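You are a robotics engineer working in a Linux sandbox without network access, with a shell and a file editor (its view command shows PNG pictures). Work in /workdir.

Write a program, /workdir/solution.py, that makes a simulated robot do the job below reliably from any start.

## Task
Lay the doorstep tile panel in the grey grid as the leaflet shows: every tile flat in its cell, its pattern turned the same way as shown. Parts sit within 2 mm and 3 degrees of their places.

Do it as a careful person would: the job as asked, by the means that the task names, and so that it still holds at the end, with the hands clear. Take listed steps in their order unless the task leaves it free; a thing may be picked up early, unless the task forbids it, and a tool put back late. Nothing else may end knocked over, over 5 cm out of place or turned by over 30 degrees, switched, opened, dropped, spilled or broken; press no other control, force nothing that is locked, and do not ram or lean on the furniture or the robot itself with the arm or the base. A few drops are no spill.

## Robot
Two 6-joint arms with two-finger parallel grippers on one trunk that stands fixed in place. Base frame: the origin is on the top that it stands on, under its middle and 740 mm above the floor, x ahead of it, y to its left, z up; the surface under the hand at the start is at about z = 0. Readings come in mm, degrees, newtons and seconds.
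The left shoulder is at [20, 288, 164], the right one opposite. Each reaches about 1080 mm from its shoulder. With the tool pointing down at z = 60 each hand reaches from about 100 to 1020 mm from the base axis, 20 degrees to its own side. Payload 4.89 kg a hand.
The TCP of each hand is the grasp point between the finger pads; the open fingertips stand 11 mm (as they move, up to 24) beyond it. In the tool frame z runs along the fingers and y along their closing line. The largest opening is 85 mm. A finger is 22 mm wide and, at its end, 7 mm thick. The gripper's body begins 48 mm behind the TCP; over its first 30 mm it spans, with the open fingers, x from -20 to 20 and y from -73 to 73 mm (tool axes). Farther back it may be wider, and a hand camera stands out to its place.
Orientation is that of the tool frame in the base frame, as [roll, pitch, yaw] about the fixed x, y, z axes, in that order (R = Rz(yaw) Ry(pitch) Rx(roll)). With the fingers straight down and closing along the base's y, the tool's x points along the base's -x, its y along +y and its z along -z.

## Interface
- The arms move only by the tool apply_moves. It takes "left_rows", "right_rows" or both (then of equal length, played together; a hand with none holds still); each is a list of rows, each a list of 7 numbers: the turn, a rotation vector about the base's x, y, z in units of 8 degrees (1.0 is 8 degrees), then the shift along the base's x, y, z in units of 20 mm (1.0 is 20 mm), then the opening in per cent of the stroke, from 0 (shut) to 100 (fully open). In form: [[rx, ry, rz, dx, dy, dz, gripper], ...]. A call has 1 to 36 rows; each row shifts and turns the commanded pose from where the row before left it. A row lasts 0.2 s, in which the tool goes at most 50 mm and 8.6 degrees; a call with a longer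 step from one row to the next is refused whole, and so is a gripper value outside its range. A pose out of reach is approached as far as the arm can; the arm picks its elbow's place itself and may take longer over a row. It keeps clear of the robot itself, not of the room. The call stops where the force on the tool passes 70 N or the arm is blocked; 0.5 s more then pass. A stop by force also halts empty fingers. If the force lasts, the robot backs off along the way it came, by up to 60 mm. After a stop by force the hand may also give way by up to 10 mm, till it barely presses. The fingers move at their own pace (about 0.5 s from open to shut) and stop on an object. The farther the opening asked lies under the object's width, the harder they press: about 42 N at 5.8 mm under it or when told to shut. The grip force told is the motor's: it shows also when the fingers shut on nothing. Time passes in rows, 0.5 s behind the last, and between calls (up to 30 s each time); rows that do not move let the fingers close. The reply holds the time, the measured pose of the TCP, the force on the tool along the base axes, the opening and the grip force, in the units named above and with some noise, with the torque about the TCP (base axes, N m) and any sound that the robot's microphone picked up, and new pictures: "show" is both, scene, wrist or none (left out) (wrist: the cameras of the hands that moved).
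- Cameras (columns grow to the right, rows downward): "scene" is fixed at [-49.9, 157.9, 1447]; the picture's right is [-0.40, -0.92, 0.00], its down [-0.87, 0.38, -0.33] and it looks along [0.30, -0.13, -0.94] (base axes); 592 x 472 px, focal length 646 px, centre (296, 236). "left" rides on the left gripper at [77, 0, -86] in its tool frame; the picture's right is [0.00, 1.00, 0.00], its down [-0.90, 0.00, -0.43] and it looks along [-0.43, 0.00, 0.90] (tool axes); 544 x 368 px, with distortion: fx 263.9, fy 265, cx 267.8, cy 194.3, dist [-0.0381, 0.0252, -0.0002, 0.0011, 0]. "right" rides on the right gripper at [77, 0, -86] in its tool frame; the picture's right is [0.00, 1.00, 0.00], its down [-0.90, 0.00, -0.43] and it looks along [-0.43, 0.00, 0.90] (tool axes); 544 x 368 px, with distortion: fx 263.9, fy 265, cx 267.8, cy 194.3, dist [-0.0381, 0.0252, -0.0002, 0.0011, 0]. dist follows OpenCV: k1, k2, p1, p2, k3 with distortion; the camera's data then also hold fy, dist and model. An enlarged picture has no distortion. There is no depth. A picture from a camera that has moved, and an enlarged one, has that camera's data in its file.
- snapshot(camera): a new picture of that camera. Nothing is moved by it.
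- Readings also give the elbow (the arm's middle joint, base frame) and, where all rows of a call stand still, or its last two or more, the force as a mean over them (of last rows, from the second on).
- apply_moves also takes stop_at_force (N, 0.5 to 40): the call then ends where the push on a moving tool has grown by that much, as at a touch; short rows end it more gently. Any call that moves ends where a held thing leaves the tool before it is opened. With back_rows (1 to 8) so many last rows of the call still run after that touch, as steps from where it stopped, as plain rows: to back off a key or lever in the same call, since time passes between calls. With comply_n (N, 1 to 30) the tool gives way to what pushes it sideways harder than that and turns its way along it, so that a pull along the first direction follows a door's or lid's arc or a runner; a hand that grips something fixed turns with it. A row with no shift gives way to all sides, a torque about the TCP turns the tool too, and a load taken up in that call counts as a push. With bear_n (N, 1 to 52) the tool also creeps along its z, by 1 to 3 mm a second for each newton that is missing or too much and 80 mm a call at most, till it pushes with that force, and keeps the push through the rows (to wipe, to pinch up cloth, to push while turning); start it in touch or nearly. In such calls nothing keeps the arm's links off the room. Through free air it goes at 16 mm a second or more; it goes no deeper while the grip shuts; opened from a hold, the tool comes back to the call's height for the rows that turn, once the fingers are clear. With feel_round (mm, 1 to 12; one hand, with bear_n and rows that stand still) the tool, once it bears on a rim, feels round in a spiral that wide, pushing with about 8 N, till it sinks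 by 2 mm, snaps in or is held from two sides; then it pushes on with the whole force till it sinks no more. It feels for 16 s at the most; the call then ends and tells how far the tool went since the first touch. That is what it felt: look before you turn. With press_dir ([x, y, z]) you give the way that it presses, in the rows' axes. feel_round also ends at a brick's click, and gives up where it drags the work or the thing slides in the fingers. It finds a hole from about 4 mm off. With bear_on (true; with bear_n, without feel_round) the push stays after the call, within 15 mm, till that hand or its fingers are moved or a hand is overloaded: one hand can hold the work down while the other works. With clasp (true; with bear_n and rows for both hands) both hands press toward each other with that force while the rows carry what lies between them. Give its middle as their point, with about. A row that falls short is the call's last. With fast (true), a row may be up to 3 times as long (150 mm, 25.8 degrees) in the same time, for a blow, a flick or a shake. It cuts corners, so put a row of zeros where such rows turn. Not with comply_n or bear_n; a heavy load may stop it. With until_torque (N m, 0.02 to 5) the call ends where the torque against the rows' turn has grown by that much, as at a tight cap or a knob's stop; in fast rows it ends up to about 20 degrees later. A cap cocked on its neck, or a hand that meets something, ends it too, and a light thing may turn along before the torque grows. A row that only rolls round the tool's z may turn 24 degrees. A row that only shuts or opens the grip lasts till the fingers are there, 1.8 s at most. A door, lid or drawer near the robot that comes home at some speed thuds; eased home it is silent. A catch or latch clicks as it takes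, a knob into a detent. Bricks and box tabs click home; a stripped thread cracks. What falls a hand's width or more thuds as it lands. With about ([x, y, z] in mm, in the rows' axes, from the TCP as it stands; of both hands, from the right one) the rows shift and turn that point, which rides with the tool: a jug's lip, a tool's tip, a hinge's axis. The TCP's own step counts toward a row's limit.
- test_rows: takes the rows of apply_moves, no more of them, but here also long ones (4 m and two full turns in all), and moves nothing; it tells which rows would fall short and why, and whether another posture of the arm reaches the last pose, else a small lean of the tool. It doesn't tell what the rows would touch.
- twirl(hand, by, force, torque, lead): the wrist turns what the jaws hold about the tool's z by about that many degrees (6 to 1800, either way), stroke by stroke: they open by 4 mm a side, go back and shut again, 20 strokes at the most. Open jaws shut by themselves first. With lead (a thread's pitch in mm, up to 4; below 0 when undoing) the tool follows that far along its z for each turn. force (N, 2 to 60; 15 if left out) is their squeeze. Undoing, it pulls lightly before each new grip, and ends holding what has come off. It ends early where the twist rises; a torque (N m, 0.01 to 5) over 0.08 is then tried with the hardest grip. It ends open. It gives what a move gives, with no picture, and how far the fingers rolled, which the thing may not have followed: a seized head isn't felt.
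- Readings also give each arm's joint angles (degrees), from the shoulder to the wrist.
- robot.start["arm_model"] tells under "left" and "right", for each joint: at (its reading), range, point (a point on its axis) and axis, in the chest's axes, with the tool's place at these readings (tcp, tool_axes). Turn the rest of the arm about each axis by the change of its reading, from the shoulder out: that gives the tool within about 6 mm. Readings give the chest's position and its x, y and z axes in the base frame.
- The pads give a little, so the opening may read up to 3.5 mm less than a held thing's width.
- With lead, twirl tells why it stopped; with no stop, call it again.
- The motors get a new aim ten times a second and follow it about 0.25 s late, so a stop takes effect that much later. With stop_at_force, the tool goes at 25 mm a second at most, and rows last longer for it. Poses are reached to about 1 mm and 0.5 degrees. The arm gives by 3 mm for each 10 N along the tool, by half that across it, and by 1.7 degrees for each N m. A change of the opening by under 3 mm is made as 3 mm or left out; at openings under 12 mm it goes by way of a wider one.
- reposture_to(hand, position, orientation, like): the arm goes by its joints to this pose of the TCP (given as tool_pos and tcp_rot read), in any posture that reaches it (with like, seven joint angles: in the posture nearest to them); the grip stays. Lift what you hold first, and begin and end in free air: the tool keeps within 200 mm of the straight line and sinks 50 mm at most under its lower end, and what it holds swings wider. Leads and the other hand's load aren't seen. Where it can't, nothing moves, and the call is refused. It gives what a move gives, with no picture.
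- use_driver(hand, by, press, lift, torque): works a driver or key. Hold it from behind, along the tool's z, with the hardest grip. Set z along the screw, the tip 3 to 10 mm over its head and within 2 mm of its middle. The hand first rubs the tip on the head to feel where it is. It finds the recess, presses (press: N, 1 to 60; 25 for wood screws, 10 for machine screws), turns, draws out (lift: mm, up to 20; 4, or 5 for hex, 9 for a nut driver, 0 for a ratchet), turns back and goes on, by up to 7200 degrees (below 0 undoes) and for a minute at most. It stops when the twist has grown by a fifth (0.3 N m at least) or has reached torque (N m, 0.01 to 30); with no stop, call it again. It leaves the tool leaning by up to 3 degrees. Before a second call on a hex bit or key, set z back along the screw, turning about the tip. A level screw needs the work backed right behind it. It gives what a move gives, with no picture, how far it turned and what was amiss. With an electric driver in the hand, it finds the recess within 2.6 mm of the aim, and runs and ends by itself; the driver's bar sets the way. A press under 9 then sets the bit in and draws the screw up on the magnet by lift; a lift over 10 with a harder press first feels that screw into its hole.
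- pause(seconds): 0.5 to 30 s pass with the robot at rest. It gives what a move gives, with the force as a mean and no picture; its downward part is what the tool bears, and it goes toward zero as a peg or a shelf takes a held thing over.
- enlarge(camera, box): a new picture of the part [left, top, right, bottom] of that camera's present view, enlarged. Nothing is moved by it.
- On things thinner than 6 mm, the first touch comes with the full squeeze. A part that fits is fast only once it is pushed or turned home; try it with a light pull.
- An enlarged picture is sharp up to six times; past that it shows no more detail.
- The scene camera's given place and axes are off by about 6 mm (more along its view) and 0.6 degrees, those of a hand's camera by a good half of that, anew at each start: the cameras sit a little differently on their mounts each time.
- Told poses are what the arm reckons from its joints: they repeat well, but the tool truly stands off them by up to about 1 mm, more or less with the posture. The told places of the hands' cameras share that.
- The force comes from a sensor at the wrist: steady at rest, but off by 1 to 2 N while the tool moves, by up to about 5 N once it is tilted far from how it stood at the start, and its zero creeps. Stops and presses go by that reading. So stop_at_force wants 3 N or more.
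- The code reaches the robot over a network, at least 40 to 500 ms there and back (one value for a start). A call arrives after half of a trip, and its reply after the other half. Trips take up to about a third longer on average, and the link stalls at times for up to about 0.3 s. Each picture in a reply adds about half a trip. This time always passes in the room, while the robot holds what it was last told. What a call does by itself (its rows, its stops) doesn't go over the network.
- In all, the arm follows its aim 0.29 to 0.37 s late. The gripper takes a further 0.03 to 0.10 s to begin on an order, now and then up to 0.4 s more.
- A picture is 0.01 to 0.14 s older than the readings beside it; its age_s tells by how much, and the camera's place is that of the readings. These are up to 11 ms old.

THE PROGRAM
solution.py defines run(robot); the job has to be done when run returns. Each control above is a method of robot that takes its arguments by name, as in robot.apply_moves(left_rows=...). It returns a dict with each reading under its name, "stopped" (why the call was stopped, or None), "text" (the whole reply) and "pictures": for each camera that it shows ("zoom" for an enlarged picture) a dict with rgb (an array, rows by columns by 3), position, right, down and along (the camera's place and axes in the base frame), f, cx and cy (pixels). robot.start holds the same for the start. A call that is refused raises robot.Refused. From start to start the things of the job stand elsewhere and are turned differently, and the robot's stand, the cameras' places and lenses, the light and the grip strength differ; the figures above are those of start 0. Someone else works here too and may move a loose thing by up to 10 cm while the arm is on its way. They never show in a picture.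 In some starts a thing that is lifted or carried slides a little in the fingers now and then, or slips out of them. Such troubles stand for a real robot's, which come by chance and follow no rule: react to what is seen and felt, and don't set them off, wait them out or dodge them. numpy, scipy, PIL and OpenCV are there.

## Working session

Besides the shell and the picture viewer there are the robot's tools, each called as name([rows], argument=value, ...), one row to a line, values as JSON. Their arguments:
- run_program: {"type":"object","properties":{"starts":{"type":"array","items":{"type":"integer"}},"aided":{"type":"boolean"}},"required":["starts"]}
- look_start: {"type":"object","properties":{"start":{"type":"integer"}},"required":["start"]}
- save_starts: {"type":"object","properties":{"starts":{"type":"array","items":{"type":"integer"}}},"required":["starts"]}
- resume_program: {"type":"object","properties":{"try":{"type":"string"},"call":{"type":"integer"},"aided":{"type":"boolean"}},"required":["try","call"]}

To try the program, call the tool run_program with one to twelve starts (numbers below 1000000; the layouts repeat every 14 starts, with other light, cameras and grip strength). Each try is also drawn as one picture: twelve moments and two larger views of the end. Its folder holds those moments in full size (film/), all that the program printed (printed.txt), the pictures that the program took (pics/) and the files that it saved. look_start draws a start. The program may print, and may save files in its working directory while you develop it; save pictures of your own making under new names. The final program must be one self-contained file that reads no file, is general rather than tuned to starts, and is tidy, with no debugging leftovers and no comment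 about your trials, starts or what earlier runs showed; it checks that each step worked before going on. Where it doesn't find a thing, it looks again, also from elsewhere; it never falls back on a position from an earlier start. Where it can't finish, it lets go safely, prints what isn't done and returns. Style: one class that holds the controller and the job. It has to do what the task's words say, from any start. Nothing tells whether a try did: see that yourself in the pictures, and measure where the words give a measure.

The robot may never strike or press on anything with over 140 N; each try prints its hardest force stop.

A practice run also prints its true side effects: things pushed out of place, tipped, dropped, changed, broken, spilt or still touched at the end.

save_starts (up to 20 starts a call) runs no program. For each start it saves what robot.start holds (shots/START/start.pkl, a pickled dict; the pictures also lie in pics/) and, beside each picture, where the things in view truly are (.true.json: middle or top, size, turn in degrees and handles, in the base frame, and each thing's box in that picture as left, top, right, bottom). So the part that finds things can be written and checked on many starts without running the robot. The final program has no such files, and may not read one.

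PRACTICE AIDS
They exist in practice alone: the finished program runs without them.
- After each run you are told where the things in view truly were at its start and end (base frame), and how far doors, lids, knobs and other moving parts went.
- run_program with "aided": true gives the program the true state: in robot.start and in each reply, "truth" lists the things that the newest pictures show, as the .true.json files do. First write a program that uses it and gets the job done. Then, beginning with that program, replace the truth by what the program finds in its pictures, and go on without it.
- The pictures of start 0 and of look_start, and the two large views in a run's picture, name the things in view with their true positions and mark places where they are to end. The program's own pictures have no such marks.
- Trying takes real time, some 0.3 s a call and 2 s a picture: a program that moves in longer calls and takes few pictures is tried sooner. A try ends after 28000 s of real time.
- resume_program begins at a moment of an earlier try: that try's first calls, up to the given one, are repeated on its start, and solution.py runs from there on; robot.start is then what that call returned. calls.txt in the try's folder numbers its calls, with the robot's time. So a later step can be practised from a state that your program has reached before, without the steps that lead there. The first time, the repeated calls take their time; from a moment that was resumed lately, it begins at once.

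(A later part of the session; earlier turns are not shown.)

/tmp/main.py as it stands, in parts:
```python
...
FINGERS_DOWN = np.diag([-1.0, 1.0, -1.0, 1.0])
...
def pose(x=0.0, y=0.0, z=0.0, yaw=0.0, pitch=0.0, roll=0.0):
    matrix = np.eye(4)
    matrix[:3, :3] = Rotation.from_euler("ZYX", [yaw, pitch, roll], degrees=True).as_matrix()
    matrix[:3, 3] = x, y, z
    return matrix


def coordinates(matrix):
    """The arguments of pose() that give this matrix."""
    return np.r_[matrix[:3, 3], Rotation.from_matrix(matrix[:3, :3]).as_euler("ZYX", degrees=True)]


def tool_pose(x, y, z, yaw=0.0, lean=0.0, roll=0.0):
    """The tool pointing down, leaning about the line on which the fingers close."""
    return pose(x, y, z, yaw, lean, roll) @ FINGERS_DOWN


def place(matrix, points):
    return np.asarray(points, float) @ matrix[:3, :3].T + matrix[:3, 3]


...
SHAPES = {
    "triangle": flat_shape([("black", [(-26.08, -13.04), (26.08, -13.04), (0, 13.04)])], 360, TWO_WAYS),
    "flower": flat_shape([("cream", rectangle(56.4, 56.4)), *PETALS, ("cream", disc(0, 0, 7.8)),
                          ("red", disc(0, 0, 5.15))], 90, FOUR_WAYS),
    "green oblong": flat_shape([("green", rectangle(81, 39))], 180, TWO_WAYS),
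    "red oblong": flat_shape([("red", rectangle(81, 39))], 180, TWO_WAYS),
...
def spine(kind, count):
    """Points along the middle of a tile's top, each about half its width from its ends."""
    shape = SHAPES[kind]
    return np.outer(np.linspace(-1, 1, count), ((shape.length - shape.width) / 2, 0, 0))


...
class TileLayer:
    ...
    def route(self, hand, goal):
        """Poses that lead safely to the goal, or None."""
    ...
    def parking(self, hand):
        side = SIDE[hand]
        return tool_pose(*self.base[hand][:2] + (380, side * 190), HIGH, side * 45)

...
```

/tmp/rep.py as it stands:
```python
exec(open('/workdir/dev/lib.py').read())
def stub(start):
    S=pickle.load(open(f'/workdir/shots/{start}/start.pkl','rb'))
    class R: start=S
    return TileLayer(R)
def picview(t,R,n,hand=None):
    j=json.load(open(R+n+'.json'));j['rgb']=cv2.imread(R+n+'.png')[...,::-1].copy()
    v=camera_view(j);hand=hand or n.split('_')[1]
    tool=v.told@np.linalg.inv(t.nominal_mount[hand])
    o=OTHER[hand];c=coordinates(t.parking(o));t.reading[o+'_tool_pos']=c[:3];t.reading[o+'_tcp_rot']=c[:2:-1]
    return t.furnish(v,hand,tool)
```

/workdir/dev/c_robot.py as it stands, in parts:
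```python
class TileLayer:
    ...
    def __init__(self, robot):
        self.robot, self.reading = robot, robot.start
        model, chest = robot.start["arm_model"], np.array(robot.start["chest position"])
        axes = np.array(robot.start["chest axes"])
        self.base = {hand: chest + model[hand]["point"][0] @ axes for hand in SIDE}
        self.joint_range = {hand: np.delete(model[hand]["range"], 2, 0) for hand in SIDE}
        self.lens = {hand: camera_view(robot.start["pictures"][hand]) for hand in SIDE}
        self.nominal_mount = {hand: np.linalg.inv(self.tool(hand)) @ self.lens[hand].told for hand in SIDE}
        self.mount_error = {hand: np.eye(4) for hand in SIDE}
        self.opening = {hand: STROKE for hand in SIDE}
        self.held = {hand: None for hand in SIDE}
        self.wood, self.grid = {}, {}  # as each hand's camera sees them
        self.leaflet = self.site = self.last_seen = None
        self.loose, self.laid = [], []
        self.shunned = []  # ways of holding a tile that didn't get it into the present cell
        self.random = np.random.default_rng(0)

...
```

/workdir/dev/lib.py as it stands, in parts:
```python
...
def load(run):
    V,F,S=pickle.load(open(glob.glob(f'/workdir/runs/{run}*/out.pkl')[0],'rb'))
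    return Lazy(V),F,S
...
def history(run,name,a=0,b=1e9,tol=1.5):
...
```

run_program(starts=[80,81,82,83,84,85,86,87,88,89,90,91])

```text
start 80: the program ran to its end; ended at 1875 s after 1326 calls; force stops 1, the hardest at 78 N; side effects: none; picture: runs/027_start80/film.png
truly, at the start (base frame, mm): flower tile middle [84.0, -182.0, 6.0], turned -128.0 degrees; black triangle tile middle [230.0, -179.0, 6.0], turned 10.0 degrees; black triangle tile middle [244.0, 201.0, 6.0], turned 56.0 degrees; black triangle tile middle [320.0, -404.0, 6.0], turned -9.0 degrees; black triangle tile middle [368.0, -205.0, 6.0], turned -23.0 degrees; red oblong tile middle [220.0, 401.0, 6.0], turned -19.0 degrees; green oblong tile middle [105.0, -76.0, 6.0], turned -47.0 degrees; red oblong tile middle [425.0, -288.0, 6.0], turned -53.0 degrees; green oblong tile middle [428.0, 209.0, 6.0], turned -141.0 degrees; blue fan tile middle [477.0, -17.0, 6.0], turned -138.0 degrees; blue fan tile middle [451.0, 325.0, 6.0], turned 3.0 degrees; blue fan tile middle [542.0, -253.0, 6.0], turned -16.0 degrees; blue fan tile middle [328.0, 326.0, 6.0], turned -108.0 degrees; sawtooth border tile middle [409.0, -470.0, 6.0], turned 82.0 degrees; sawtooth border tile middle [191.0, 320.0, 6.0], turned 102.0 degrees; leaflet middle [640.0, 36.0, 133.0], turned -92.0 degrees
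truly, at the end (base frame, mm): flower tile middle [324.0, -81.0, 17.0], turned 89.0 degrees; black triangle tile middle [297.0, -32.0, 12.0], turned -180.0 degrees; black triangle tile middle [297.0, 12.0, 12.0], turned 90.0 degrees; black triangle tile middle [343.0, -33.0, 12.0], turned -90.0 degrees; black triangle tile middle [343.0, 13.0, 12.0], turned 90.0 degrees; green oblong tile middle [105.0, -76.0, 6.0], turned -47.0 degrees; red oblong tile middle [425.0, -288.0, 6.0], turned -53.0 degrees; green oblong tile middle [428.0, 209.0, 6.0], turned -141.0 degrees; blue fan tile middle [452.0, -75.0, 6.0], turned -140.0 degrees; blue fan tile middle [451.0, 325.0, 6.0], turned 3.0 degrees; blue fan tile middle [542.0, -253.0, 6.0], turned -16.0 degrees; blue fan tile middle [328.0, 326.0, 6.0], turned -108.0 degrees; sawtooth border tile middle [409.0, -470.0, 6.0], turned 82.0 degrees; sawtooth border tile middle [191.0, 320.0, 6.0], turned 102.0 degrees
Lost hold of a tile (triangle).
Lost hold of a tile (triangle).
Lost hold of a tile (flower).
Lost hold of a tile (triangle).
Lost hold of a tile (triangle).
Not laid: flower, green oblong, green oblong, red oblong, red oblong, sawtooth, sawtooth, fan, fan, fan, fan

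start 81: the program ran to its end; ended at 1078 s after 680 calls; force stops 0; side effects: none; picture: runs/027_start81/film.png
truly, at the start (base frame, mm): flower tile middle [465.0, -97.0, 6.0], turned -177.0 degrees; black triangle tile middle [481.0, 267.0, 6.0], turned 11.0 degrees; black triangle tile middle [283.0, -266.0, 6.0], turned -31.0 degrees; black triangle tile middle [480.0, 79.0, 6.0], turned 145.0 degrees; red oblong tile middle [523.0, 421.0, 6.0], turned -14.0 degrees; green oblong tile middle [262.0, -191.0, 6.0], turned -23.0 degrees; green oblong tile middle [247.0, 224.0, 6.0], turned 174.0 degrees; blue fan tile middle [116.0, 73.0, 6.0], turned -98.0 degrees; blue fan tile middle [117.0, 211.0, 6.0], turned -94.0 degrees; blue fan tile middle [300.0, -384.0, 6.0], turned -16.0 degrees; blue fan tile middle [392.0, 217.0, 6.0], turned -142.0 degrees; sawtooth border tile middle [461.0, -321.0, 6.0], turned -70.0 degrees; sawtooth border tile middle [241.0, 406.0, 6.0], turned -69.0 degrees; leaflet middle [645.0, -11.0, 133.0], turned -91.0 degrees
truly, at the end (base frame, mm): flower tile middle [320.0, 40.0, 12.0], turned -136.0 degrees; black triangle tile middle [297.0, 18.0, 12.0], turned -180.0 degrees; black triangle tile middle [297.0, 63.0, 12.0], turned 90.0 degrees; black triangle tile middle [343.0, 63.0, 12.0], turned 0.0 degrees; black triangle tile middle [343.0, 17.0, 12.0], turned -89.0 degrees; red oblong tile middle [257.0, 40.0, 12.0], turned -90.0 degrees; green oblong tile middle [320.0, -23.0, 12.0], turned 0.0 degrees; red oblong tile middle [383.0, 40.0, 12.0], turned -90.0 degrees; green oblong tile middle [320.0, 103.0, 12.0], turned -180.0 degrees; blue fan tile middle [257.0, -23.0, 12.0],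 turned -179.0 degrees; blue fan tile middle [383.0, -23.0, 12.0], turned -90.0 degrees; blue fan tile middle [383.0, 103.0, 12.0], turned 0.0 degrees; blue fan tile middle [257.0, 103.0, 12.0], turned 89.0 degrees; sawtooth border tile middle [320.0, -58.0, 12.0], turned -90.0 degrees; sawtooth border tile middle [320.0, 138.0, 12.0], turned 90.0 degrees

start 82: the program ran to its end; ended at 1066 s after 714 calls; force stops 0; side effects: none; picture: runs/027_start82/film.png
truly, at the start (base frame, mm): flower tile middle [438.0, 45.0, 6.0], turned -93.0 degrees; black triangle tile middle [258.0, 286.0, 6.0], turned 57.0 degrees; black triangle tile middle [128.0, -52.0, 6.0], turned 137.0 degrees; black triangle tile middle [424.0, -194.0, 6.0], turned -177.0 degrees; red oblong tile middle [-13.0, 147.0, 6.0], turned 134.0 degrees; green oblong tile middle [432.0, -283.0, 6.0], turned -102.0 degrees; red oblong tile middle [186.0, -380.0, 6.0], turned -37.0 degrees; blue fan tile middle [423.0, 157.0, 6.0], turned -50.0 degrees; blue fan tile middle [386.0, 392.0, 6.0], turned -31.0 degrees; blue fan tile middle [408.0, -124.0, 6.0], turned -40.0 degrees; blue fan tile middle [98.0, 47.0, 6.0], turned 147.0 degrees; sawtooth border tile middle [270.0, -238.0, 6.0], turned -36.0 degrees; sawtooth border tile middle [267.0, 412.0, 6.0], turned -140.0 degrees; leaflet middle [593.0, 51.0, 133.0], turned -87.0 degrees
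truly, at the end (base frame, mm): flower tile middle [270.0, 40.0, 12.0], turned -135.0 degrees; black triangle tile middle [247.0, 63.0, 12.0], turned 90.0 degrees; black triangle tile middle [293.0, 17.0, 12.0], turned -90.0 degrees; black triangle tile middle [293.0, 63.0, 12.0], turned 0.0 degrees; black triangle tile middle [248.0, 17.0, 12.0], turned 180.0 degrees; red oblong tile middle [207.0, 40.0, 12.0], turned 90.0 degrees; green oblong tile middle [270.0, 103.0, 12.0], turned 180.0 degrees; red oblong tile middle [333.0, 40.0, 12.0], turned -90.0 degrees; green oblong tile middle [270.0, -23.0, 12.0], turned 180.0 degrees; blue fan tile middle [207.0, 103.0, 12.0], turned 90.0 degrees; blue fan tile middle [333.0, -23.0, 12.0], turned -90.0 degrees; blue fan tile middle [207.0, -23.0, 12.0], turned -180.0 degrees; blue fan tile middle [333.0, 103.0, 12.0], turned 0.0 degrees; sawtooth border tile middle [270.0, -58.0, 12.0], turned -90.0 degrees; sawtooth border tile middle [270.0, 138.0, 12.0], turned 90.0 degrees

start 83: the program ran to its end; ended at 1321 s after 774 calls; force stops 0; side effects: none; picture: runs/027_start83/film.png
truly, at the start (base frame, mm): flower tile middle [479.0, -54.0, 6.0], turned 160.0 degrees; black triangle tile middle [45.0, 144.0, 6.0], turned -160.0 degrees; black triangle tile middle [221.0, 242.0, 6.0], turned 149.0 degrees; black triangle tile middle [303.0, -150.0, 6.0], turned -160.0 degrees; black triangle tile middle [114.0, 12.0, 6.0], turned -30.0 degrees; red oblong tile middle [291.0, 312.0, 6.0], turned -6.0 degrees; green oblong tile middle [577.0, -269.0, 6.0], turned 80.0 degrees; red oblong tile middle [318.0, -285.0, 6.0], turned -179.0 degrees; green oblong tile middle [128.0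, 100.0, 6.0], turned -134.0 degrees; blue fan tile middle [253.0, 563.0, 6.0], turned -74.0 degrees; blue fan tile middle [546.0, 395.0, 6.0], turned -115.0 degrees; blue fan tile middle [111.0, -124.0, 6.0], turned 164.0 degrees; sawtooth border tile middle [198.0, -356.0, 6.0], turned 160.0 degrees; leaflet middle [634.0, 55.0, 133.0], turned -90.0 degrees
truly, at the end (base frame, mm): flower tile middle [320.0, 90.0, 12.0], turned 135.0 degrees; black triangle tile middle [343.0, 112.0, 12.0], turned 0.0 degrees; black triangle tile middle [343.0, 67.0, 12.0], turned -89.0 degrees; black triangle tile middle [297.0, 67.0, 12.0], turned -179.0 degrees; black triangle tile middle [297.0, 112.0, 12.0], turned 90.0 degrees; red oblong tile middle [383.0, 90.0, 12.0], turned -90.0 degrees; green oblong tile middle [320.0, 153.0, 12.0], turned 0.0 degrees; red oblong tile middle [257.0, 90.0, 12.0], turned -90.0 degrees; green oblong tile middle [320.0, 27.0, 12.0], turned 180.0 degrees; blue fan tile middle [383.0, 153.0, 12.0], turned 0.0 degrees; blue fan tile middle [383.0, 27.0, 12.0], turned -90.0 degrees; blue fan tile middle [258.0, 152.0, 12.0], turned 90.0 degrees; blue fan tile middle [257.0, 27.0, 12.0], turned 180.0 degrees; sawtooth border tile middle [320.0, 188.0, 12.0], turned 90.0 degrees; sawtooth border tile middle [320.0, -8.0, 12.0], turned -90.0 degrees
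Lost hold of a tile (triangle).

start 84: the program ran to its end; ended at 1138 s after 713 calls; force stops 0; side effects: none; picture: runs/027_start84/film.png
truly, at the start (base frame, mm): flower tile middle [448.0, -173.0, 6.0], turned 124.0 degrees; black triangle tile middle [254.0, 168.0, 6.0], turned 3.0 degrees; red oblong tile middle [179.0, -23.0, 6.0], turned 51.0 degrees; green oblong tile middle [253.0, -217.0, 6.0], turned -29.0 degrees; red oblong tile middle [390.0, -399.0, 6.0], turned -19.0 degrees; green oblong tile middle [85.0, 286.0, 6.0], turned 36.0 degrees; blue fan tile middle [484.0, 74.0, 6.0], turned -117.0 degrees; blue fan tile middle [502.0, 360.0, 6.0], turned 3.0 degrees; blue fan tile middle [473.0, -298.0, 6.0], turned 19.0 degrees; blue fan tile middle [434.0, 224.0, 6.0], turned -170.0 degrees; sawtooth border tile middle [326.0, -317.0, 6.0], turned -91.0 degrees; sawtooth border tile middle [353.0, 225.0, 6.0], turned -14.0 degrees; leaflet middle [653.0, -28.0, 133.0], turned -90.0 degrees
truly, at the end (base frame, mm): flower tile middle [320.0, -11.0, 12.0], turned 135.0 degrees; black triangle tile middle [297.0, -33.0, 12.0], turned 180.0 degrees; black triangle tile middle [342.0, 12.0, 12.0], turned 0.0 degrees; black triangle tile middle [343.0, -32.0, 12.0], turned -90.0 degrees; black triangle tile middle [297.0, 13.0, 12.0], turned 90.0 degrees; red oblong tile middle [257.0, -10.0, 12.0], turned 90.0 degrees; green oblong tile middle [320.0, -73.0, 12.0], turned 0.0 degrees; red oblong tile middle [383.0, -10.0, 12.0], turned -91.0 degrees; green oblong tile middle [320.0, 53.0, 12.0], turned 0.0 degrees; blue fan tile middle [257.0, 52.0, 12.0], turned 90.0 degrees; blue fan tile middle [383.0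, 53.0, 12.0], turned 0.0 degrees; blue fan tile middle [383.0, -73.0, 12.0], turned -90.0 degrees; sawtooth border tile middle [320.0, 88.0, 12.0], turned 90.0 degrees; sawtooth border tile middle [320.0, -108.0, 12.0], turned -90.0 degrees
Lost hold of a tile (sawtooth).

start 85: the program ran to its end; ended at 1001 s after 665 calls; force stops 0; side effects: none; picture: runs/027_start85/film.png
truly, at the start (base frame, mm): flower tile middle [420.0, -199.0, 6.0], turned 119.0 degrees; black triangle tile middle [388.0, 170.0, 6.0], turned 119.0 degrees; black triangle tile middle [136.0, 67.0, 6.0], turned 36.0 degrees; black triangle tile middle [157.0, -114.0, 6.0], turned -180.0 degrees; black triangle tile middle [496.0, -285.0, 6.0], turned -179.0 degrees; red oblong tile middle [219.0, 366.0, 6.0], turned 121.0 degrees; green oblong tile middle [294.0, -216.0, 6.0], turned -91.0 degrees; red oblong tile middle [365.0, -477.0, 6.0], turned 92.0 degrees; green oblong tile middle [291.0, 188.0, 6.0], turned 59.0 degrees; blue fan tile middle [468.0, 78.0, 6.0], turned -59.0 degrees; blue fan tile middle [482.0, 249.0, 6.0], turned 131.0 degrees; blue fan tile middle [484.0, -16.0, 6.0], turned 11.0 degrees; sawtooth border tile middle [292.0, -355.0, 6.0], turned -89.0 degrees; sawtooth border tile middle [137.0, 202.0, 6.0], turned -137.0 degrees; leaflet middle [628.0, -68.0, 133.0], turned -90.0 degrees
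truly, at the end (base frame, mm): flower tile middle [320.0, -10.0, 12.0], turned 135.0 degrees; black triangle tile middle [343.0, 12.0, 12.0], turned 0.0 degrees; black triangle tile middle [342.0, -33.0, 12.0], turned -90.0 degrees; black triangle tile middle [298.0, -33.0, 12.0], turned -180.0 degrees; black triangle tile middle [297.0, 13.0, 12.0], turned 90.0 degrees; red oblong tile middle [383.0, -10.0, 12.0], turned 90.0 degrees; green oblong tile middle [320.0, -73.0, 12.0], turned -180.0 degrees; red oblong tile middle [257.0, -10.0, 12.0], turned 90.0 degrees; green oblong tile middle [320.0, 53.0, 12.0], turned 0.0 degrees; blue fan tile middle [257.0, -73.0, 12.0], turned 180.0 degrees; blue fan tile middle [257.0, 53.0, 12.0], turned 90.0 degrees; blue fan tile middle [383.0, 53.0, 12.0], turned 0.0 degrees; blue fan tile middle [383.0, -73.0, 12.0], turned -90.0 degrees; sawtooth border tile middle [320.0, 88.0, 12.0], turned 90.0 degrees; sawtooth border tile middle [320.0, -108.0, 12.0], turned -90.0 degrees

start 86: the program ran to its end; ended at 1802 s after 1097 calls; force stops 0; side effects: none; picture: runs/027_start86/film.png
truly, at the start (base frame, mm): black triangle tile middle [153.0, -41.0, 6.0], turned -76.0 degrees; black triangle tile middle [167.0, 56.0, 6.0], turned -127.0 degrees; black triangle tile middle [422.0, -274.0, 6.0], turned 174.0 degrees; red oblong tile middle [326.0, 78.0, 6.0], turned 14.0 degrees; green oblong tile middle [93.0, -142.0, 6.0], turned 26.0 degrees; red oblong tile middle [509.0, -446.0, 6.0], turned -171.0 degrees; green oblong tile middle [255.0, 354.0, 6.0], turned -158.0 degrees; blue fan tile middle [467.0, -87.0, 6.0], turned 64.0 degrees; blue fan tile middle [581.0, 185.0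, 6.0], turned 165.0 degrees; blue fan tile middle [31.0, -231.0, 6.0], turned -58.0 degrees; blue fan tile middle [480.0, -165.0, 6.0], turned 52.0 degrees; sawtooth border tile middle [329.0, -500.0, 6.0], turned 84.0 degrees; sawtooth border tile middle [243.0, 186.0, 6.0], turned -121.0 degrees; leaflet middle [636.0, -84.0, 133.0], turned -90.0 degrees
truly, at the end (base frame, mm): flower tile middle [320.0, -111.0, 12.0], turned -45.0 degrees; black triangle tile middle [298.0, -133.0, 12.0], turned 180.0 degrees; black triangle tile middle [343.0, -88.0, 12.0], turned 1.0 degrees; black triangle tile middle [343.0, -132.0, 12.0], turned -90.0 degrees; black triangle tile middle [298.0, -87.0, 12.0], turned 90.0 degrees; red oblong tile middle [257.0, -110.0, 12.0], turned 90.0 degrees; green oblong tile middle [320.0, -173.0, 12.0], turned 0.0 degrees; red oblong tile middle [383.0, -110.0, 12.0], turned -90.0 degrees; green oblong tile middle [320.0, -47.0, 12.0], turned 180.0 degrees; blue fan tile middle [257.0, -47.0, 12.0], turned 90.0 degrees; blue fan tile middle [383.0, -173.0, 12.0], turned -90.0 degrees; blue fan tile middle [383.0, -48.0, 12.0], turned 0.0 degrees; blue fan tile middle [257.0, -173.0, 12.0], turned 179.0 degrees; sawtooth border tile middle [320.0, -208.0, 12.0], turned -90.0 degrees; sawtooth border tile middle [320.0, -12.0, 12.0], turned 90.0 degrees
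Lost hold of a tile (triangle).
Lost hold of a tile (green oblong).
Lost hold of a tile (red oblong).
Lost hold of a tile (fan).
Lost hold of a tile (fan).
Lost hold of a tile (fan).
Lost hold of a tile (fan).
Lost hold of a tile (fan).
Lost hold of a tile (fan).

start 87: the program ran to its end; ended at 1334 s after 806 calls; force stops 0; side effects: none; picture: runs/027_start87/film.png
truly, at the start (base frame, mm): flower tile middle [405.0, -247.0, 6.0], turned 55.0 degrees; black triangle tile middle [8.0, 240.0, 6.0], turned -54.0 degrees; black triangle tile middle [187.0, -173.0, 6.0], turned -156.0 degrees; black triangle tile middle [21.0, -169.0, 6.0], turned -46.0 degrees; red oblong tile middle [-15.0, 122.0, 6.0], turned -63.0 degrees; green oblong tile middle [194.0, 436.0, 6.0], turned 76.0 degrees; blue fan tile middle [408.0, -24.0, 6.0], turned -79.0 degrees; blue fan tile middle [415.0, 135.0, 6.0], turned 138.0 degrees; blue fan tile middle [200.0, -349.0, 6.0], turned -36.0 degrees; blue fan tile middle [461.0, 384.0, 6.0], turned 57.0 degrees; sawtooth border tile middle [142.0, -282.0, 6.0], turned 83.0 degrees; sawtooth border tile middle [369.0, 341.0, 6.0], turned -2.0 degrees; leaflet middle [570.0, 28.0, 133.0], turned -91.0 degrees
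truly, at the end (base frame, mm): flower tile middle [270.0, 40.0, 12.0], turned 45.0 degrees; black triangle tile middle [247.0, 62.0, 12.0], turned 90.0 degrees; black triangle tile middle [293.0, 63.0, 12.0], turned 0.0 degrees; black triangle tile middle [247.0, 17.0, 12.0], turned 180.0 degrees; black triangle tile middle [293.0, 17.0, 12.0], turned -90.0 degrees; red oblong tile middle [207.0, 40.0, 12.0], turned -90.0 degrees; green oblong tile middle [270.0, -23.0, 12.0], turned 0.0 degrees; red oblong tile middle [333.0, 40.0, 12.0], turned 90.0 degrees; green oblong tile middle [270.0, 102.0, 12.0], turned 0.0 degrees; blue fan tile middle [207.0, -23.0, 12.0], turned 180.0 degrees; blue fan tile middle [207.0, 103.0, 12.0], turned 90.0 degrees; blue fan tile middle [333.0, 102.0, 12.0], turned 0.0 degrees; blue fan tile middle [332.0, -23.0, 12.0], turned -90.0 degrees; sawtooth border tile middle [270.0, 138.0, 12.0], turned 90.0 degrees; sawtooth border tile middle [270.0, -58.0, 12.0], turned -90.0 degrees

start 88: the program ran to its end; ended at 1205 s after 711 calls; force stops 0; side effects: none; picture: runs/027_start88/film.png
truly, at the start (base frame, mm): black triangle tile middle [249.0, 52.0, 6.0], turned 63.0 degrees; black triangle tile middle [109.0, 61.0, 6.0], turned -9.0 degrees; black triangle tile middle [320.0, -505.0, 6.0], turned 50.0 degrees; black triangle tile middle [463.0, -191.0, 6.0], turned -57.0 degrees; red oblong tile middle [453.0, 116.0, 6.0], turned 103.0 degrees; green oblong tile middle [163.0, -53.0, 6.0], turned 121.0 degrees; red oblong tile middle [139.0, -199.0, 6.0], turned -82.0 degrees; green oblong tile middle [295.0, 137.0, 6.0], turned -12.0 degrees; blue fan tile middle [225.0, 336.0, 6.0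], turned 124.0 degrees; blue fan tile middle [373.0, 244.0, 6.0], turned -21.0 degrees; blue fan tile middle [473.0, -504.0, 6.0], turned -36.0 degrees; blue fan tile middle [470.0, 11.0, 6.0], turned -32.0 degrees; sawtooth border tile middle [234.0, -568.0, 6.0], turned -86.0 degrees; sawtooth border tile middle [172.0, 224.0, 6.0], turned -111.0 degrees; leaflet middle [626.0, -42.0, 133.0], turned -95.0 degrees
truly, at the end (base frame, mm): flower tile middle [320.0, -110.0, 12.0], turned -45.0 degrees; black triangle tile middle [298.0, -133.0, 12.0], turned 180.0 degrees; black triangle tile middle [297.0, -87.0, 12.0], turned 90.0 degrees; black triangle tile middle [343.0, -88.0, 12.0], turned 0.0 degrees; black triangle tile middle [343.0, -133.0, 12.0], turned -90.0 degrees; red oblong tile middle [257.0, -110.0, 12.0], turned 90.0 degrees; green oblong tile middle [320.0, -47.0, 12.0], turned 180.0 degrees; red oblong tile middle [383.0, -110.0, 12.0], turned -90.0 degrees; green oblong tile middle [320.0, -173.0, 12.0], turned 0.0 degrees; blue fan tile middle [383.0, -47.0, 12.0], turned 0.0 degrees; blue fan tile middle [383.0, -173.0, 12.0], turned -90.0 degrees; blue fan tile middle [257.0, -173.0, 12.0], turned 180.0 degrees; blue fan tile middle [257.0, -47.0, 12.0], turned 90.0 degrees; sawtooth border tile middle [320.0, -208.0, 12.0], turned -90.0 degrees; sawtooth border tile middle [320.0, -12.0, 12.0], turned 90.0 degrees

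start 89: the program ran to its end; ended at 1076 s after 763 calls; force stops 0; side effects: none; picture: runs/027_start89/film.png
truly, at the start (base frame, mm): flower tile middle [328.0, -203.0, 6.0], turned -3.0 degrees; black triangle tile middle [324.0, 248.0, 6.0], turned -132.0 degrees; black triangle tile middle [457.0, 288.0, 6.0], turned 40.0 degrees; black triangle tile middle [238.0, -245.0, 6.0], turned 71.0 degrees; black triangle tile middle [315.0, -109.0, 6.0], turned -146.0 degrees; red oblong tile middle [350.0, 499.0, 6.0], turned 82.0 degrees; green oblong tile middle [464.0, -56.0, 6.0], turned 39.0 degrees; red oblong tile middle [108.0, 91.0, 6.0], turned -13.0 degrees; green oblong tile middle [479.0, 54.0, 6.0], turned -31.0 degrees; blue fan tile middle [390.0, 294.0, 6.0], turned 83.0 degrees; blue fan tile middle [405.0, -165.0, 6.0], turned -146.0 degrees; blue fan tile middle [395.0, 218.0, 6.0], turned 161.0 degrees; sawtooth border tile middle [288.0, 362.0, 6.0], turned 78.0 degrees; leaflet middle [643.0, 23.0, 133.0], turned -89.0 degrees
truly, at the end (base frame, mm): flower tile middle [320.0, 40.0, 12.0], turned -45.0 degrees; black triangle tile middle [298.0, 17.0, 12.0], turned 180.0 degrees; black triangle tile middle [343.0, 18.0, 12.0], turned -90.0 degrees; black triangle tile middle [343.0, 63.0, 12.0], turned 0.0 degrees; black triangle tile middle [297.0, 63.0, 12.0], turned 90.0 degrees; red oblong tile middle [257.0, 40.0, 12.0], turned 90.0 degrees; green oblong tile middle [320.0, 103.0, 12.0], turned -1.0 degrees; red oblong tile middle [383.0, 40.0, 12.0], turned -91.0 degrees; green oblong tile middle [320.0, -23.0, 12.0], turned 0.0 degrees; blue fan tile middle [383.0, 103.0, 12.0], turned 1.0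 degrees; blue fan tile middle [257.0, 103.0, 12.0], turned 90.0 degrees; blue fan tile middle [383.0, -23.0, 12.0], turned -90.0 degrees; blue fan tile middle [257.0, -23.0, 12.0], turned 180.0 degrees; sawtooth border tile middle [320.0, -58.0, 12.0], turned -90.0 degrees; sawtooth border tile middle [320.0, 138.0, 12.0], turned 90.0 degrees
Lost hold of a tile (fan).

start 90: the program ran to its end; ended at 1082 s after 767 calls; force stops 0; side effects: none; picture: runs/027_start90/film.png
truly, at the start (base frame, mm): flower tile middle [231.0, -285.0, 6.0], turned 13.0 degrees; black triangle tile middle [503.0, -11.0, 6.0], turned 129.0 degrees; black triangle tile middle [355.0, 56.0, 6.0], turned -68.0 degrees; black triangle tile middle [159.0, -219.0, 6.0], turned 10.0 degrees; black triangle tile middle [407.0, -384.0, 6.0], turned -47.0 degrees; red oblong tile middle [346.0, 323.0, 6.0], turned -111.0 degrees; green oblong tile middle [313.0, -474.0, 6.0], turned -12.0 degrees; red oblong tile middle [512.0, -405.0, 6.0], turned -136.0 degrees; green oblong tile middle [114.0, -108.0, 6.0], turned -158.0 degrees; blue fan tile middle [128.0, 229.0, 6.0], turned 96.0 degrees; blue fan tile middle [484.0, 155.0, 6.0], turned 93.0 degrees; blue fan tile middle [168.0, -373.0, 6.0], turned 24.0 degrees; blue fan tile middle [475.0, -151.0, 6.0], turned 122.0 degrees; sawtooth border tile middle [174.0, -531.0, 6.0], turned 17.0 degrees; sawtooth border tile middle [356.0, 179.0, 6.0], turned 166.0 degrees; leaflet middle [648.0, -116.0, 133.0], turned -88.0 degrees
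truly, at the end (base frame, mm): flower tile middle [320.0, -110.0, 12.0], turned 45.0 degrees; black triangle tile middle [342.0, -87.0, 12.0], turned 0.0 degrees; black triangle tile middle [298.0, -133.0, 12.0], turned -180.0 degrees; black triangle tile middle [297.0, -87.0, 12.0], turned 90.0 degrees; black triangle tile middle [343.0, -133.0, 12.0], turned -90.0 degrees; red oblong tile middle [257.0, -110.0, 12.0], turned -90.0 degrees; green oblong tile middle [320.0, -47.0, 12.0], turned 0.0 degrees; red oblong tile middle [383.0, -110.0, 12.0], turned -90.0 degrees; green oblong tile middle [320.0, -173.0, 12.0], turned 180.0 degrees; blue fan tile middle [383.0, -173.0, 12.0], turned -90.0 degrees; blue fan tile middle [257.0, -173.0, 12.0], turned -180.0 degrees; blue fan tile middle [383.0, -47.0, 12.0], turned 0.0 degrees; blue fan tile middle [257.0, -47.0, 12.0], turned 90.0 degrees; sawtooth border tile middle [320.0, -12.0, 12.0], turned 90.0 degrees; sawtooth border tile middle [320.0, -208.0, 12.0], turned -90.0 degrees
Lost hold of a tile (triangle).
Lost hold of a tile (fan).

start 91: the program ran to its end; ended at 1339 s after 768 calls; force stops 0; side effects: none; picture: runs/027_start91/film.png
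truly, at the start (base frame, mm): flower tile middle [307.0, -96.0, 6.0], turned 35.0 degrees; black triangle tile middle [132.0, 517.0, 6.0], turned -175.0 degrees; black triangle tile middle [420.0, -321.0, 6.0], turned -60.0 degrees; black triangle tile middle [140.0, 71.0, 6.0], turned -87.0 degrees; red oblong tile middle [465.0, 190.0, 6.0], turned 79.0 degrees; green oblong tile middle [540.0, -170.0, 6.0], turned -2.0 degrees; red oblong tile middle [127.0, -26.0, 6.0], turned 28.0 degrees; green oblong tile middle [288.0, 301.0, 6.0], turned 66.0 degrees; blue fan tile middle [489.0, 102.0, 6.0], turned 172.0 degrees; blue fan tile middle [246.0, 390.0, 6.0], turned -63.0 degrees; blue fan tile middle [475.0, 14.0, 6.0], turned 41.0 degrees; blue fan tile middle [502.0, 339.0, 6.0], turned -94.0 degrees; sawtooth border tile middle [232.0, -303.0, 6.0], turned -175.0 degrees; sawtooth border tile middle [408.0, 324.0, 6.0], turned 147.0 degrees; leaflet middle [636.0, 87.0, 133.0], turned -89.0 degrees
truly, at the end (base frame, mm): flower tile middle [320.0, 90.0, 12.0], turned 46.0 degrees; black triangle tile middle [343.0, 113.0, 12.0], turned 0.0 degrees; black triangle tile middle [298.0, 113.0, 12.0], turned 90.0 degrees; black triangle tile middle [343.0, 67.0, 12.0], turned -89.0 degrees; black triangle tile middle [298.0, 67.0, 12.0], turned -180.0 degrees; red oblong tile middle [257.0, 90.0, 12.0], turned 90.0 degrees; green oblong tile middle [320.0, 153.0, 12.0], turned 0.0 degrees; red oblong tile middle [383.0, 90.0, 12.0], turned 90.0 degrees; green oblong tile middle [320.0, 27.0, 12.0], turned 0.0 degrees; blue fan tile middle [257.0, 27.0, 12.0], turned 180.0 degrees; blue fan tile middle [383.0, 153.0, 12.0], turned 0.0 degrees; blue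 fan tile middle [257.0, 153.0, 12.0], turned 90.0 degrees; blue fan tile middle [383.0, 27.0, 12.0], turned -90.0 degrees; sawtooth border tile middle [320.0, 188.0, 12.0], turned 90.0 degrees; sawtooth border tile middle [320.0, -8.0, 12.0], turned -90.0 degrees
```

```bash
cd /workdir/dev; for s in 80 81 82 83 84 85 86 87 88 89 90 91; do python3 s.py 027_start$s; done; cat v.sh; grep -n "STOP" ../runs/027_start80/log.txt | cut -c1-260
```

```text
027_start80 tri@89:p!Ivpspr tri@191:pSr^r flo@269:ps!v15 FAIL check@358 m B m B tri@458:vpsp0vpspr tri@547:pIr flo@571:v15 FAIL check@642 flo@670:v15 FAIL check@743 m B tri@784:vvgRgRgRp0vvp0gRgRvp0vvgRv4p0p0v5gRvvp0p0p0vpspr flo@1124:v15 FAIL check@1197 flo@1224:v15 FAIL check@1297
027_start81 check@630 m
027_start82 red@375:ggpspr check@664 m
027_start83 tri@137:p0vpspr tri@242:gpspr check@734
027_start84 gre@332:pT0pT0gpspr saw@461:p!0vpr check@673
027_start85 check@615 m
027_start86 tri@128:p!Ir tri@188:pspr^r^r^ gre@346:psp!Ivpspr red@431:p!0vpr fan@572:p!Ir^r^r^r^r^r^Bvpsp!IrBvvpspr fan@757:p!IrBvpspr fan@871:psp!Ivpsp!Ivp0vpsp!Ivvpspr check@1057
027_start87 gre@344:gggpspr saw@529:ggpspr check@756 m
027_start88 check@671
027_start89 tri@210:gpspspr fan@636:psp!Ivpspr check@713 m
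027_start90 tri@97:p0vpr tri@211:psp!r fan@603:psp!Ivpr check@717 m
027_start91 tri@225:gggp0gpspr gre@403:gpr check@728
# usage: v.sh run from to [grep -v pattern]
awk -v a=$2 -v b=$3 '$1>=a && $1<=b' /workdir/runs/$1*/log.txt | grep -vE "${4:-look v| fit |touch_down (left|right)|settle (left|right)|let_go|sight_grid|measure_held (left|right)}" | sed -E 's/ +/ /g; s/\[ /[/g; s/ \]/]/g; s/\. /.0 /g; s/\([0-9]+s\)//; s/(\.[0-9])[0-9]/\1/g; s/\.0\b//g; s/(kind|pose)=//g; s/ w [0-9.]+ \[[^]]*\]//' | cut -c1-${W:-170}
203: 102  142.1    STOP stopped in row 8 (right hand): the held thing left the tool; the commanded pose is now the measured one
383: 212  280.7    STOP stopped in row 6 (right hand): the force on the tool passed its limit at 78 N (the readings are from after the stop); the commanded pose is now the measured one
514: 285  382.0    STOP stopped in row 22 (left hand): the held thing left the tool; the commanded pose is now the measured one
```

View /workdir/runs/027_start80/film.png

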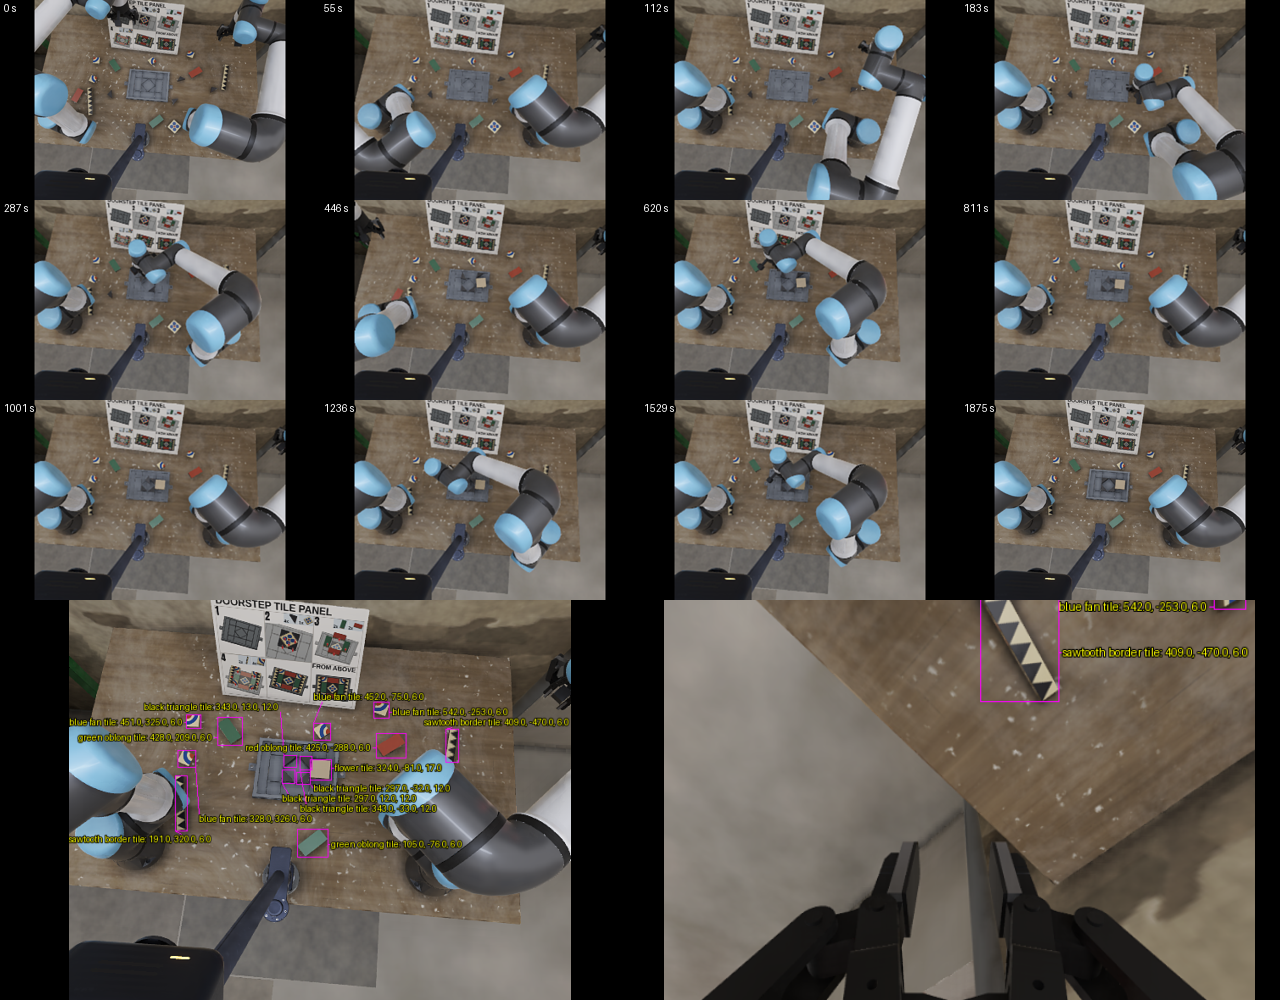

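```bash
cd /workdir/dev; sh v.sh 027_start80 89 112; echo ...; sh v.sh 027_start80 191 225; echo ...; sh v.sh 027_start80 269 292
```

```text
 89 122.2 = survey None [125.5 -135.6 346.2 59.8 20.2 -0.3] 
 89 122.2 = prepare True 
 89 122.2 lay triangle [-31.2 31.2 7 45 0 0.]
 89 122.2 pick {triangle [234.6 -168.4 12 -35.1 0 0.]} [-31.2 31.2 7 45 0 0.] {hand=right way=[right, 0, 0] tool=[234.6 -168.4 22.3 -35.1 0 0.] room=27.8 direct=True effo
 92 128.8 examine right {triangle [234.6 -168.4 12 -35.1 0 0.]}
 93 128.8 = examine {triangle [238.2 -168.5 12 -34.8 0 0.]} [234.9 -168 87.5 -35 -0.1 0.3] 
 95 134 = touch_down 0.4 [238.8 -168.4 22.9 -34.5 0 0.2] 
 98 138.9 = settle None [238.1 -168.4 32.4 -35 0 0.2] 
 100 142.1 = pick {hand=right way=[right, 0, 0] tool=[238.2 -168.5 22.3 -34.8 0 0.] room=28.6 direct=True effort=523.1} [238 -168.4 54.9 -35 0 0.2] 
 100 142.1 insert right [-31.2 31.2 7 45 0 0.]
 102 142.1 STOP stopped in row 8 (right hand): the held thing left the tool; the commanded pose is now the measured one
 102 144.2 GO FAILED right [290.2 -41.3 56.2 134.7 0 0] [256.3 -125.1 56 23 0.1 -0.1] stopped in row 8 (right hand): the held thing left the tool; the commanded pose is n
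 102 144.2 = insert False [256.3 -125.1 56 23 0.1 -0.1] 
 104 147.7 survey right [256.5 -125.1 36] 240 [triangle] 0
 107 149.6 examine right {triangle [255 -145 12 0 0 0.]}
 111 154.2 = examine {triangle [252.9 -146 16.9 3.2 -0.6 27.9]} [258.4 -33.1 139.8 30.2 20.1 0.2] 
 111 154.2 examine right {triangle [252.2 -144.7 23 7.5 0 0.]}
...
 191 255.4 = rub 18.3 [350.7 -39.1 107.6 45 0.2 0.2] 
 191 255.4 = press_home True [350.7 -39.1 107.6 45 0.2 0.2] 
 191 255.4 = bed_in True [350.7 -39.1 107.6 45 0.2 0.2] 
 191 255.4 = lay True 
 191 255.4 lay triangle [31.2 -31.2 7 -135 0 0.]
 191 255.4 pick {triangle [330.6 -396.1 12 -54.6 0 0.]} [31.2 -31.2 7 -135 0 0.] {hand=right way=[right, 180, 0] tool=[330.6 -396.1 22.3 125.3 0 0.] room=11.6 direct=True
 194 258.8 examine right {triangle [330.6 -396.1 12 -54.6 0 0.]}
 195 258.8 = examine {triangle [330.9 -396.9 12 -54.7 0 0.]} [330.7 -397 87.4 125.4 0 -0.3] 
 197 262.9 = touch_down 0.5 [330.7 -396.9 23 125.3 -0.2 0.1] 
 198 264.2 = settle None [331.5 -396.6 32.5 125.3 0.5 -0.1] 
 200 267.4 = pick {hand=right way=[right, 180, 0] tool=[330.9 -396.9 22.3 125.2 0 0.] room=11.8 direct=True effort=460.1} [331.3 -396.6 54.9 125.3 0.5 -0.1] 
 200 267.4 insert right [31.2 -31.2 7 -135 0 0.]
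 204 271.3 = measure_held True [353.2 21.3 56.1 134.8 0.2 -0.1] 
 208 274.9 = measure_held True [351.4 21.6 46.5 133.3 0.5 -0.5] 
 211 280.7 = settle None [352.1 21.5 46.5 133.3 0.4 -0.4] 
 212 280.7 STOP stopped in row 6 (right hand): the force on the tool passed its limit at 78 N (the readings are from after the stop); the commanded pose is now the measur
 212 282.4 = insert True [352.2 21.9 47.8 133.4 0.2 -0.7] 
 214 286.3 bed_in right triangle [31.2 -31.2 7 -135 0 0.]
 219 288.7 press_home right triangle [352.8 21.2 19 -45 0 0.3] [352.8 21.2 19 -45 0 0.3] 1.5 False
 219 288.7 rub right [351.3 19.6 43.1 135 0 0.] [0 0 0.] 6 19.1
 223 294.6 = touch_down 23.3 [351.7 20.2 47.5 134.9 0.2 -0.1] 
...
 269 361.4 = rub 17.8 [290.1 19.1 106.4 45.1 0.4 0.1] 
 269 361.4 = press_home True [290.1 19.1 106.4 45.1 0.4 0.1] 
 269 361.4 = bed_in True [290.1 19.1 106.4 45.1 0.4 0.1] 
 269 361.4 = lay True 
 269 361.4 lay flower [0 0 7 45 0 0.]
 269 361.4 pick {flower [84.7 -181.3 12 52.4 0 0.]} [0 0 7 45 0 0.] {hand=left way=[left, 0, 30] tool=[84.8 -181.2 19.1 52.4 30 -0.] room=16 direct=False effort=3220.1}
 272 363.8 examine left {flower [84.7 -181.3 12 52.4 0 0.]}
 273 363.8 = examine {flower [84.8 -182.4 12 51.9 0 0.]} [104.6 -155.1 76.3 52.6 29.7 -0.] 
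 275 368.3 = touch_down 0.1 [85.8 -182.8 19.2 51.5 29.8 -0.1] 
 281 378.7 = settle None [84.8 -182.6 24.1 52.2 30.1 0.3] 
 283 382 = pick {hand=left way=[left, 0, 30] tool=[84.9 -182.3 19.1 51.9 30 -0.] room=14.5 direct=False effort=2848.2} [84.6 -182.5 47.3 52.2 30.1 0.3] 
 283 382 stage left [0 0 7 45 0 0.]
 285 382 STOP stopped in row 22 (left hand): the held thing left the tool; the commanded pose is now the measured one
 285 387.3 GO FAILED left [290 -220.1 47.6 52.2 30.1 0.3] [304.1 -107.5 47.4 52.2 19.4 0.3] stopped in row 22 (left hand): the held thing left the tool; the commanded pos
 287 390.8 = stage None [313.8 -95.7 109.8 52.2 19.3 0.3] 
 287 390.8 survey right [305.4 -105.6 35.5] 240 [flower] 0
 292 399.1 = survey None [310.6 -114.9 142.6 -59.8 4.9 -0.] 
 292 399.1 survey left [305.4 -105.6 35.5] 300 [flower] 0.2
```

```bash
cd /workdir/dev; python3 - <<'E'
exec(open('/workdir/dev/lib.py').read())
history('027_start80','flower');history('027_start80','triangle')
E
sed -n 275,290p ../runs/027_start80/calls.txt | cut -c1-200
```

```text
275 368.3 s apply_moves
276 369.5 s apply_moves
277 371.4 s apply_moves
278 373.2 s apply_moves
279 375.0 s apply_moves
280 376.9 s apply_moves
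281 378.7 s apply_moves
282 380.1 s apply_moves
283 382.0 s apply_moves
284 382.6 s test_rows
285 387.3 s apply_moves
286 388.8 s apply_moves
287 390.8 s apply_moves
288 390.9 s test_rows
289 395.3 s apply_moves
290 395.5 s test_rows
```

```bash
cd /workdir/dev; grep -n "look v" ../runs/027_start80/log.txt | awk '($2>=285 && $2<=375) || $2>1295 {printf "%s:%s ",$2,$NF}'; echo; cat > /tmp/m.py <<'E'
exec(open('/tmp/rep.py').read())
V,F,S=load('027_start80')
t=stub(71);t.__dict__.update({k:v for k,v in S.items() if k in('base','leaflet','site','grid','joint_range')});t.in_reach=lambda *a:True
def put(hand,T):
    c=coordinates(T);t.reading[hand+'_tool_pos']=c[:3];t.reading[hand+'_tcp_rot']=c[:2:-1]
put('right',t.parking('right'));T=tool_pose(84.6,-182.5,47.3,52.2,30.1,.3);put('left',T)
ih=np.linalg.inv(T)@pose(84.8,-182.4,35.5,51.9)
t.held['left']=SimpleNamespace(kind='flower',in_hand=ih,balls=np.c_[place(ih,spine('flower',7)),np.full(7,.7*56.4)])
t.reading['left_grip_width']=56;t.opening['left']=46
for i,p in enumerate(t.route('left',tool_pose(290,-220.1,47.6,52.2,30.1,.3))):
    print(i+1,coordinates(p@FINGERS_DOWN).round(0),'%.1f'%place(p@ih,SHAPES['flower'].corners-(0,0,12))[:,2].min())
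E
python3 /tmp/m.py
```

```text
292:v78 297:v79 302:v80 307:v81 310:v82 315:v83 320:v84 325:v85 330:v86 335:v87 340:v88 345:v89 348:v90 353:v91 358:v92 361:v93 1379.9:v251 1379.9:v252 1387.1:v253 1387.1:v254 1390.3:v255 1398.3:v256 1400.1:v257 1402.0:v258 1402.0:v259 1404.8:v260 1413.8:v261 1413.8:v262 1416.8:v263 1424.0:v264 1425.8:v265 1427.9:v266 1429.8:v267 1431.7:v268 1433.5:v269 1455.0:v270 1455.0:v271 1457.8:v272 1464.6:v273 1466.5:v274 1498.1:v275 1510.5:v276 1510.5:v277 1514.0:v278 1514.0:v279 1538.7:v280 1538.7:v281 1556.2:v282 1564.6:v283 1573.1:v284 1581.6:v285 1590.0:v286 1598.1:v287 1604.9:v288 1610.3:v289 1618.7:v290 1627.2:v291 1635.2:v292 1646.0:v293 1650.4:v294 1659.2:v295 1668.2:v296 1670.5:v297 1716.6:v298 1725.2:v299 1734.0:v300 1742.9:v301 1751.5:v302 1759.8:v303 1769.4:v304 1777.7:v305 1783.7:v306 1791.5:v307 1799.9:v308 1808.5:v309 1813.1:v310 1822.0:v311 1830.8:v312 1832.9:v313 
1 [ 103. -159.   47.   52.   28.    0.] 22.4
2 [ 122. -136.   47.   52.   25.    0.] 21.4
3 [ 141. -113.   47.   52.   23.    0.] 20.3
4 [160. -89.  47.  52.  21.   0.] 19.4
5 [179. -66.  47.  52.  19.   0.] 18.5
6 [198. -43.  47.  52.  16.   0.] 17.6
7 [217. -20.  47.  52.  14.   0.] 16.8
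8 [236.   4.  47.  52.  12.   0.] 16.0
9 [254.  27.  48.  52.   9.   0.] 15.3
10 [273.  50.  48.  52.   7.   0.] 14.6
11 [292.  73.  48.  52.   5.   0.] 14.0
12 [311.  97.  48.  52.   2.   0.] 13.4
13 [330. 120.  48.  52.   0.   0.] 12.9
14 [327.  92.  48.  52.   3.   0.] 13.5
15 [323.  63.  48.  52.   5.   0.] 14.1
16 [320.  35.  48.  52.   8.   0.] 14.8
17 [317.   7.  48.  52.  10.   0.] 15.6
18 [313. -22.  48.  52.  13.   0.] 16.4
19 [310. -50.  48.  52.  15.   0.] 17.3
20 [307. -78.  48.  52.  18.   0.] 18.3
21 [ 303. -107.   48.   52.   20.    0.] 19.3
22 [ 300. -135.   48.   52.   23.    0.] 20.3
23 [ 297. -163.   48.   52.   25.    0.] 21.4
24 [ 293. -192.   48.   52.   28.    0.] 22.6
25 [ 290. -220.   48.   52.   30.    0.] 23.8
```

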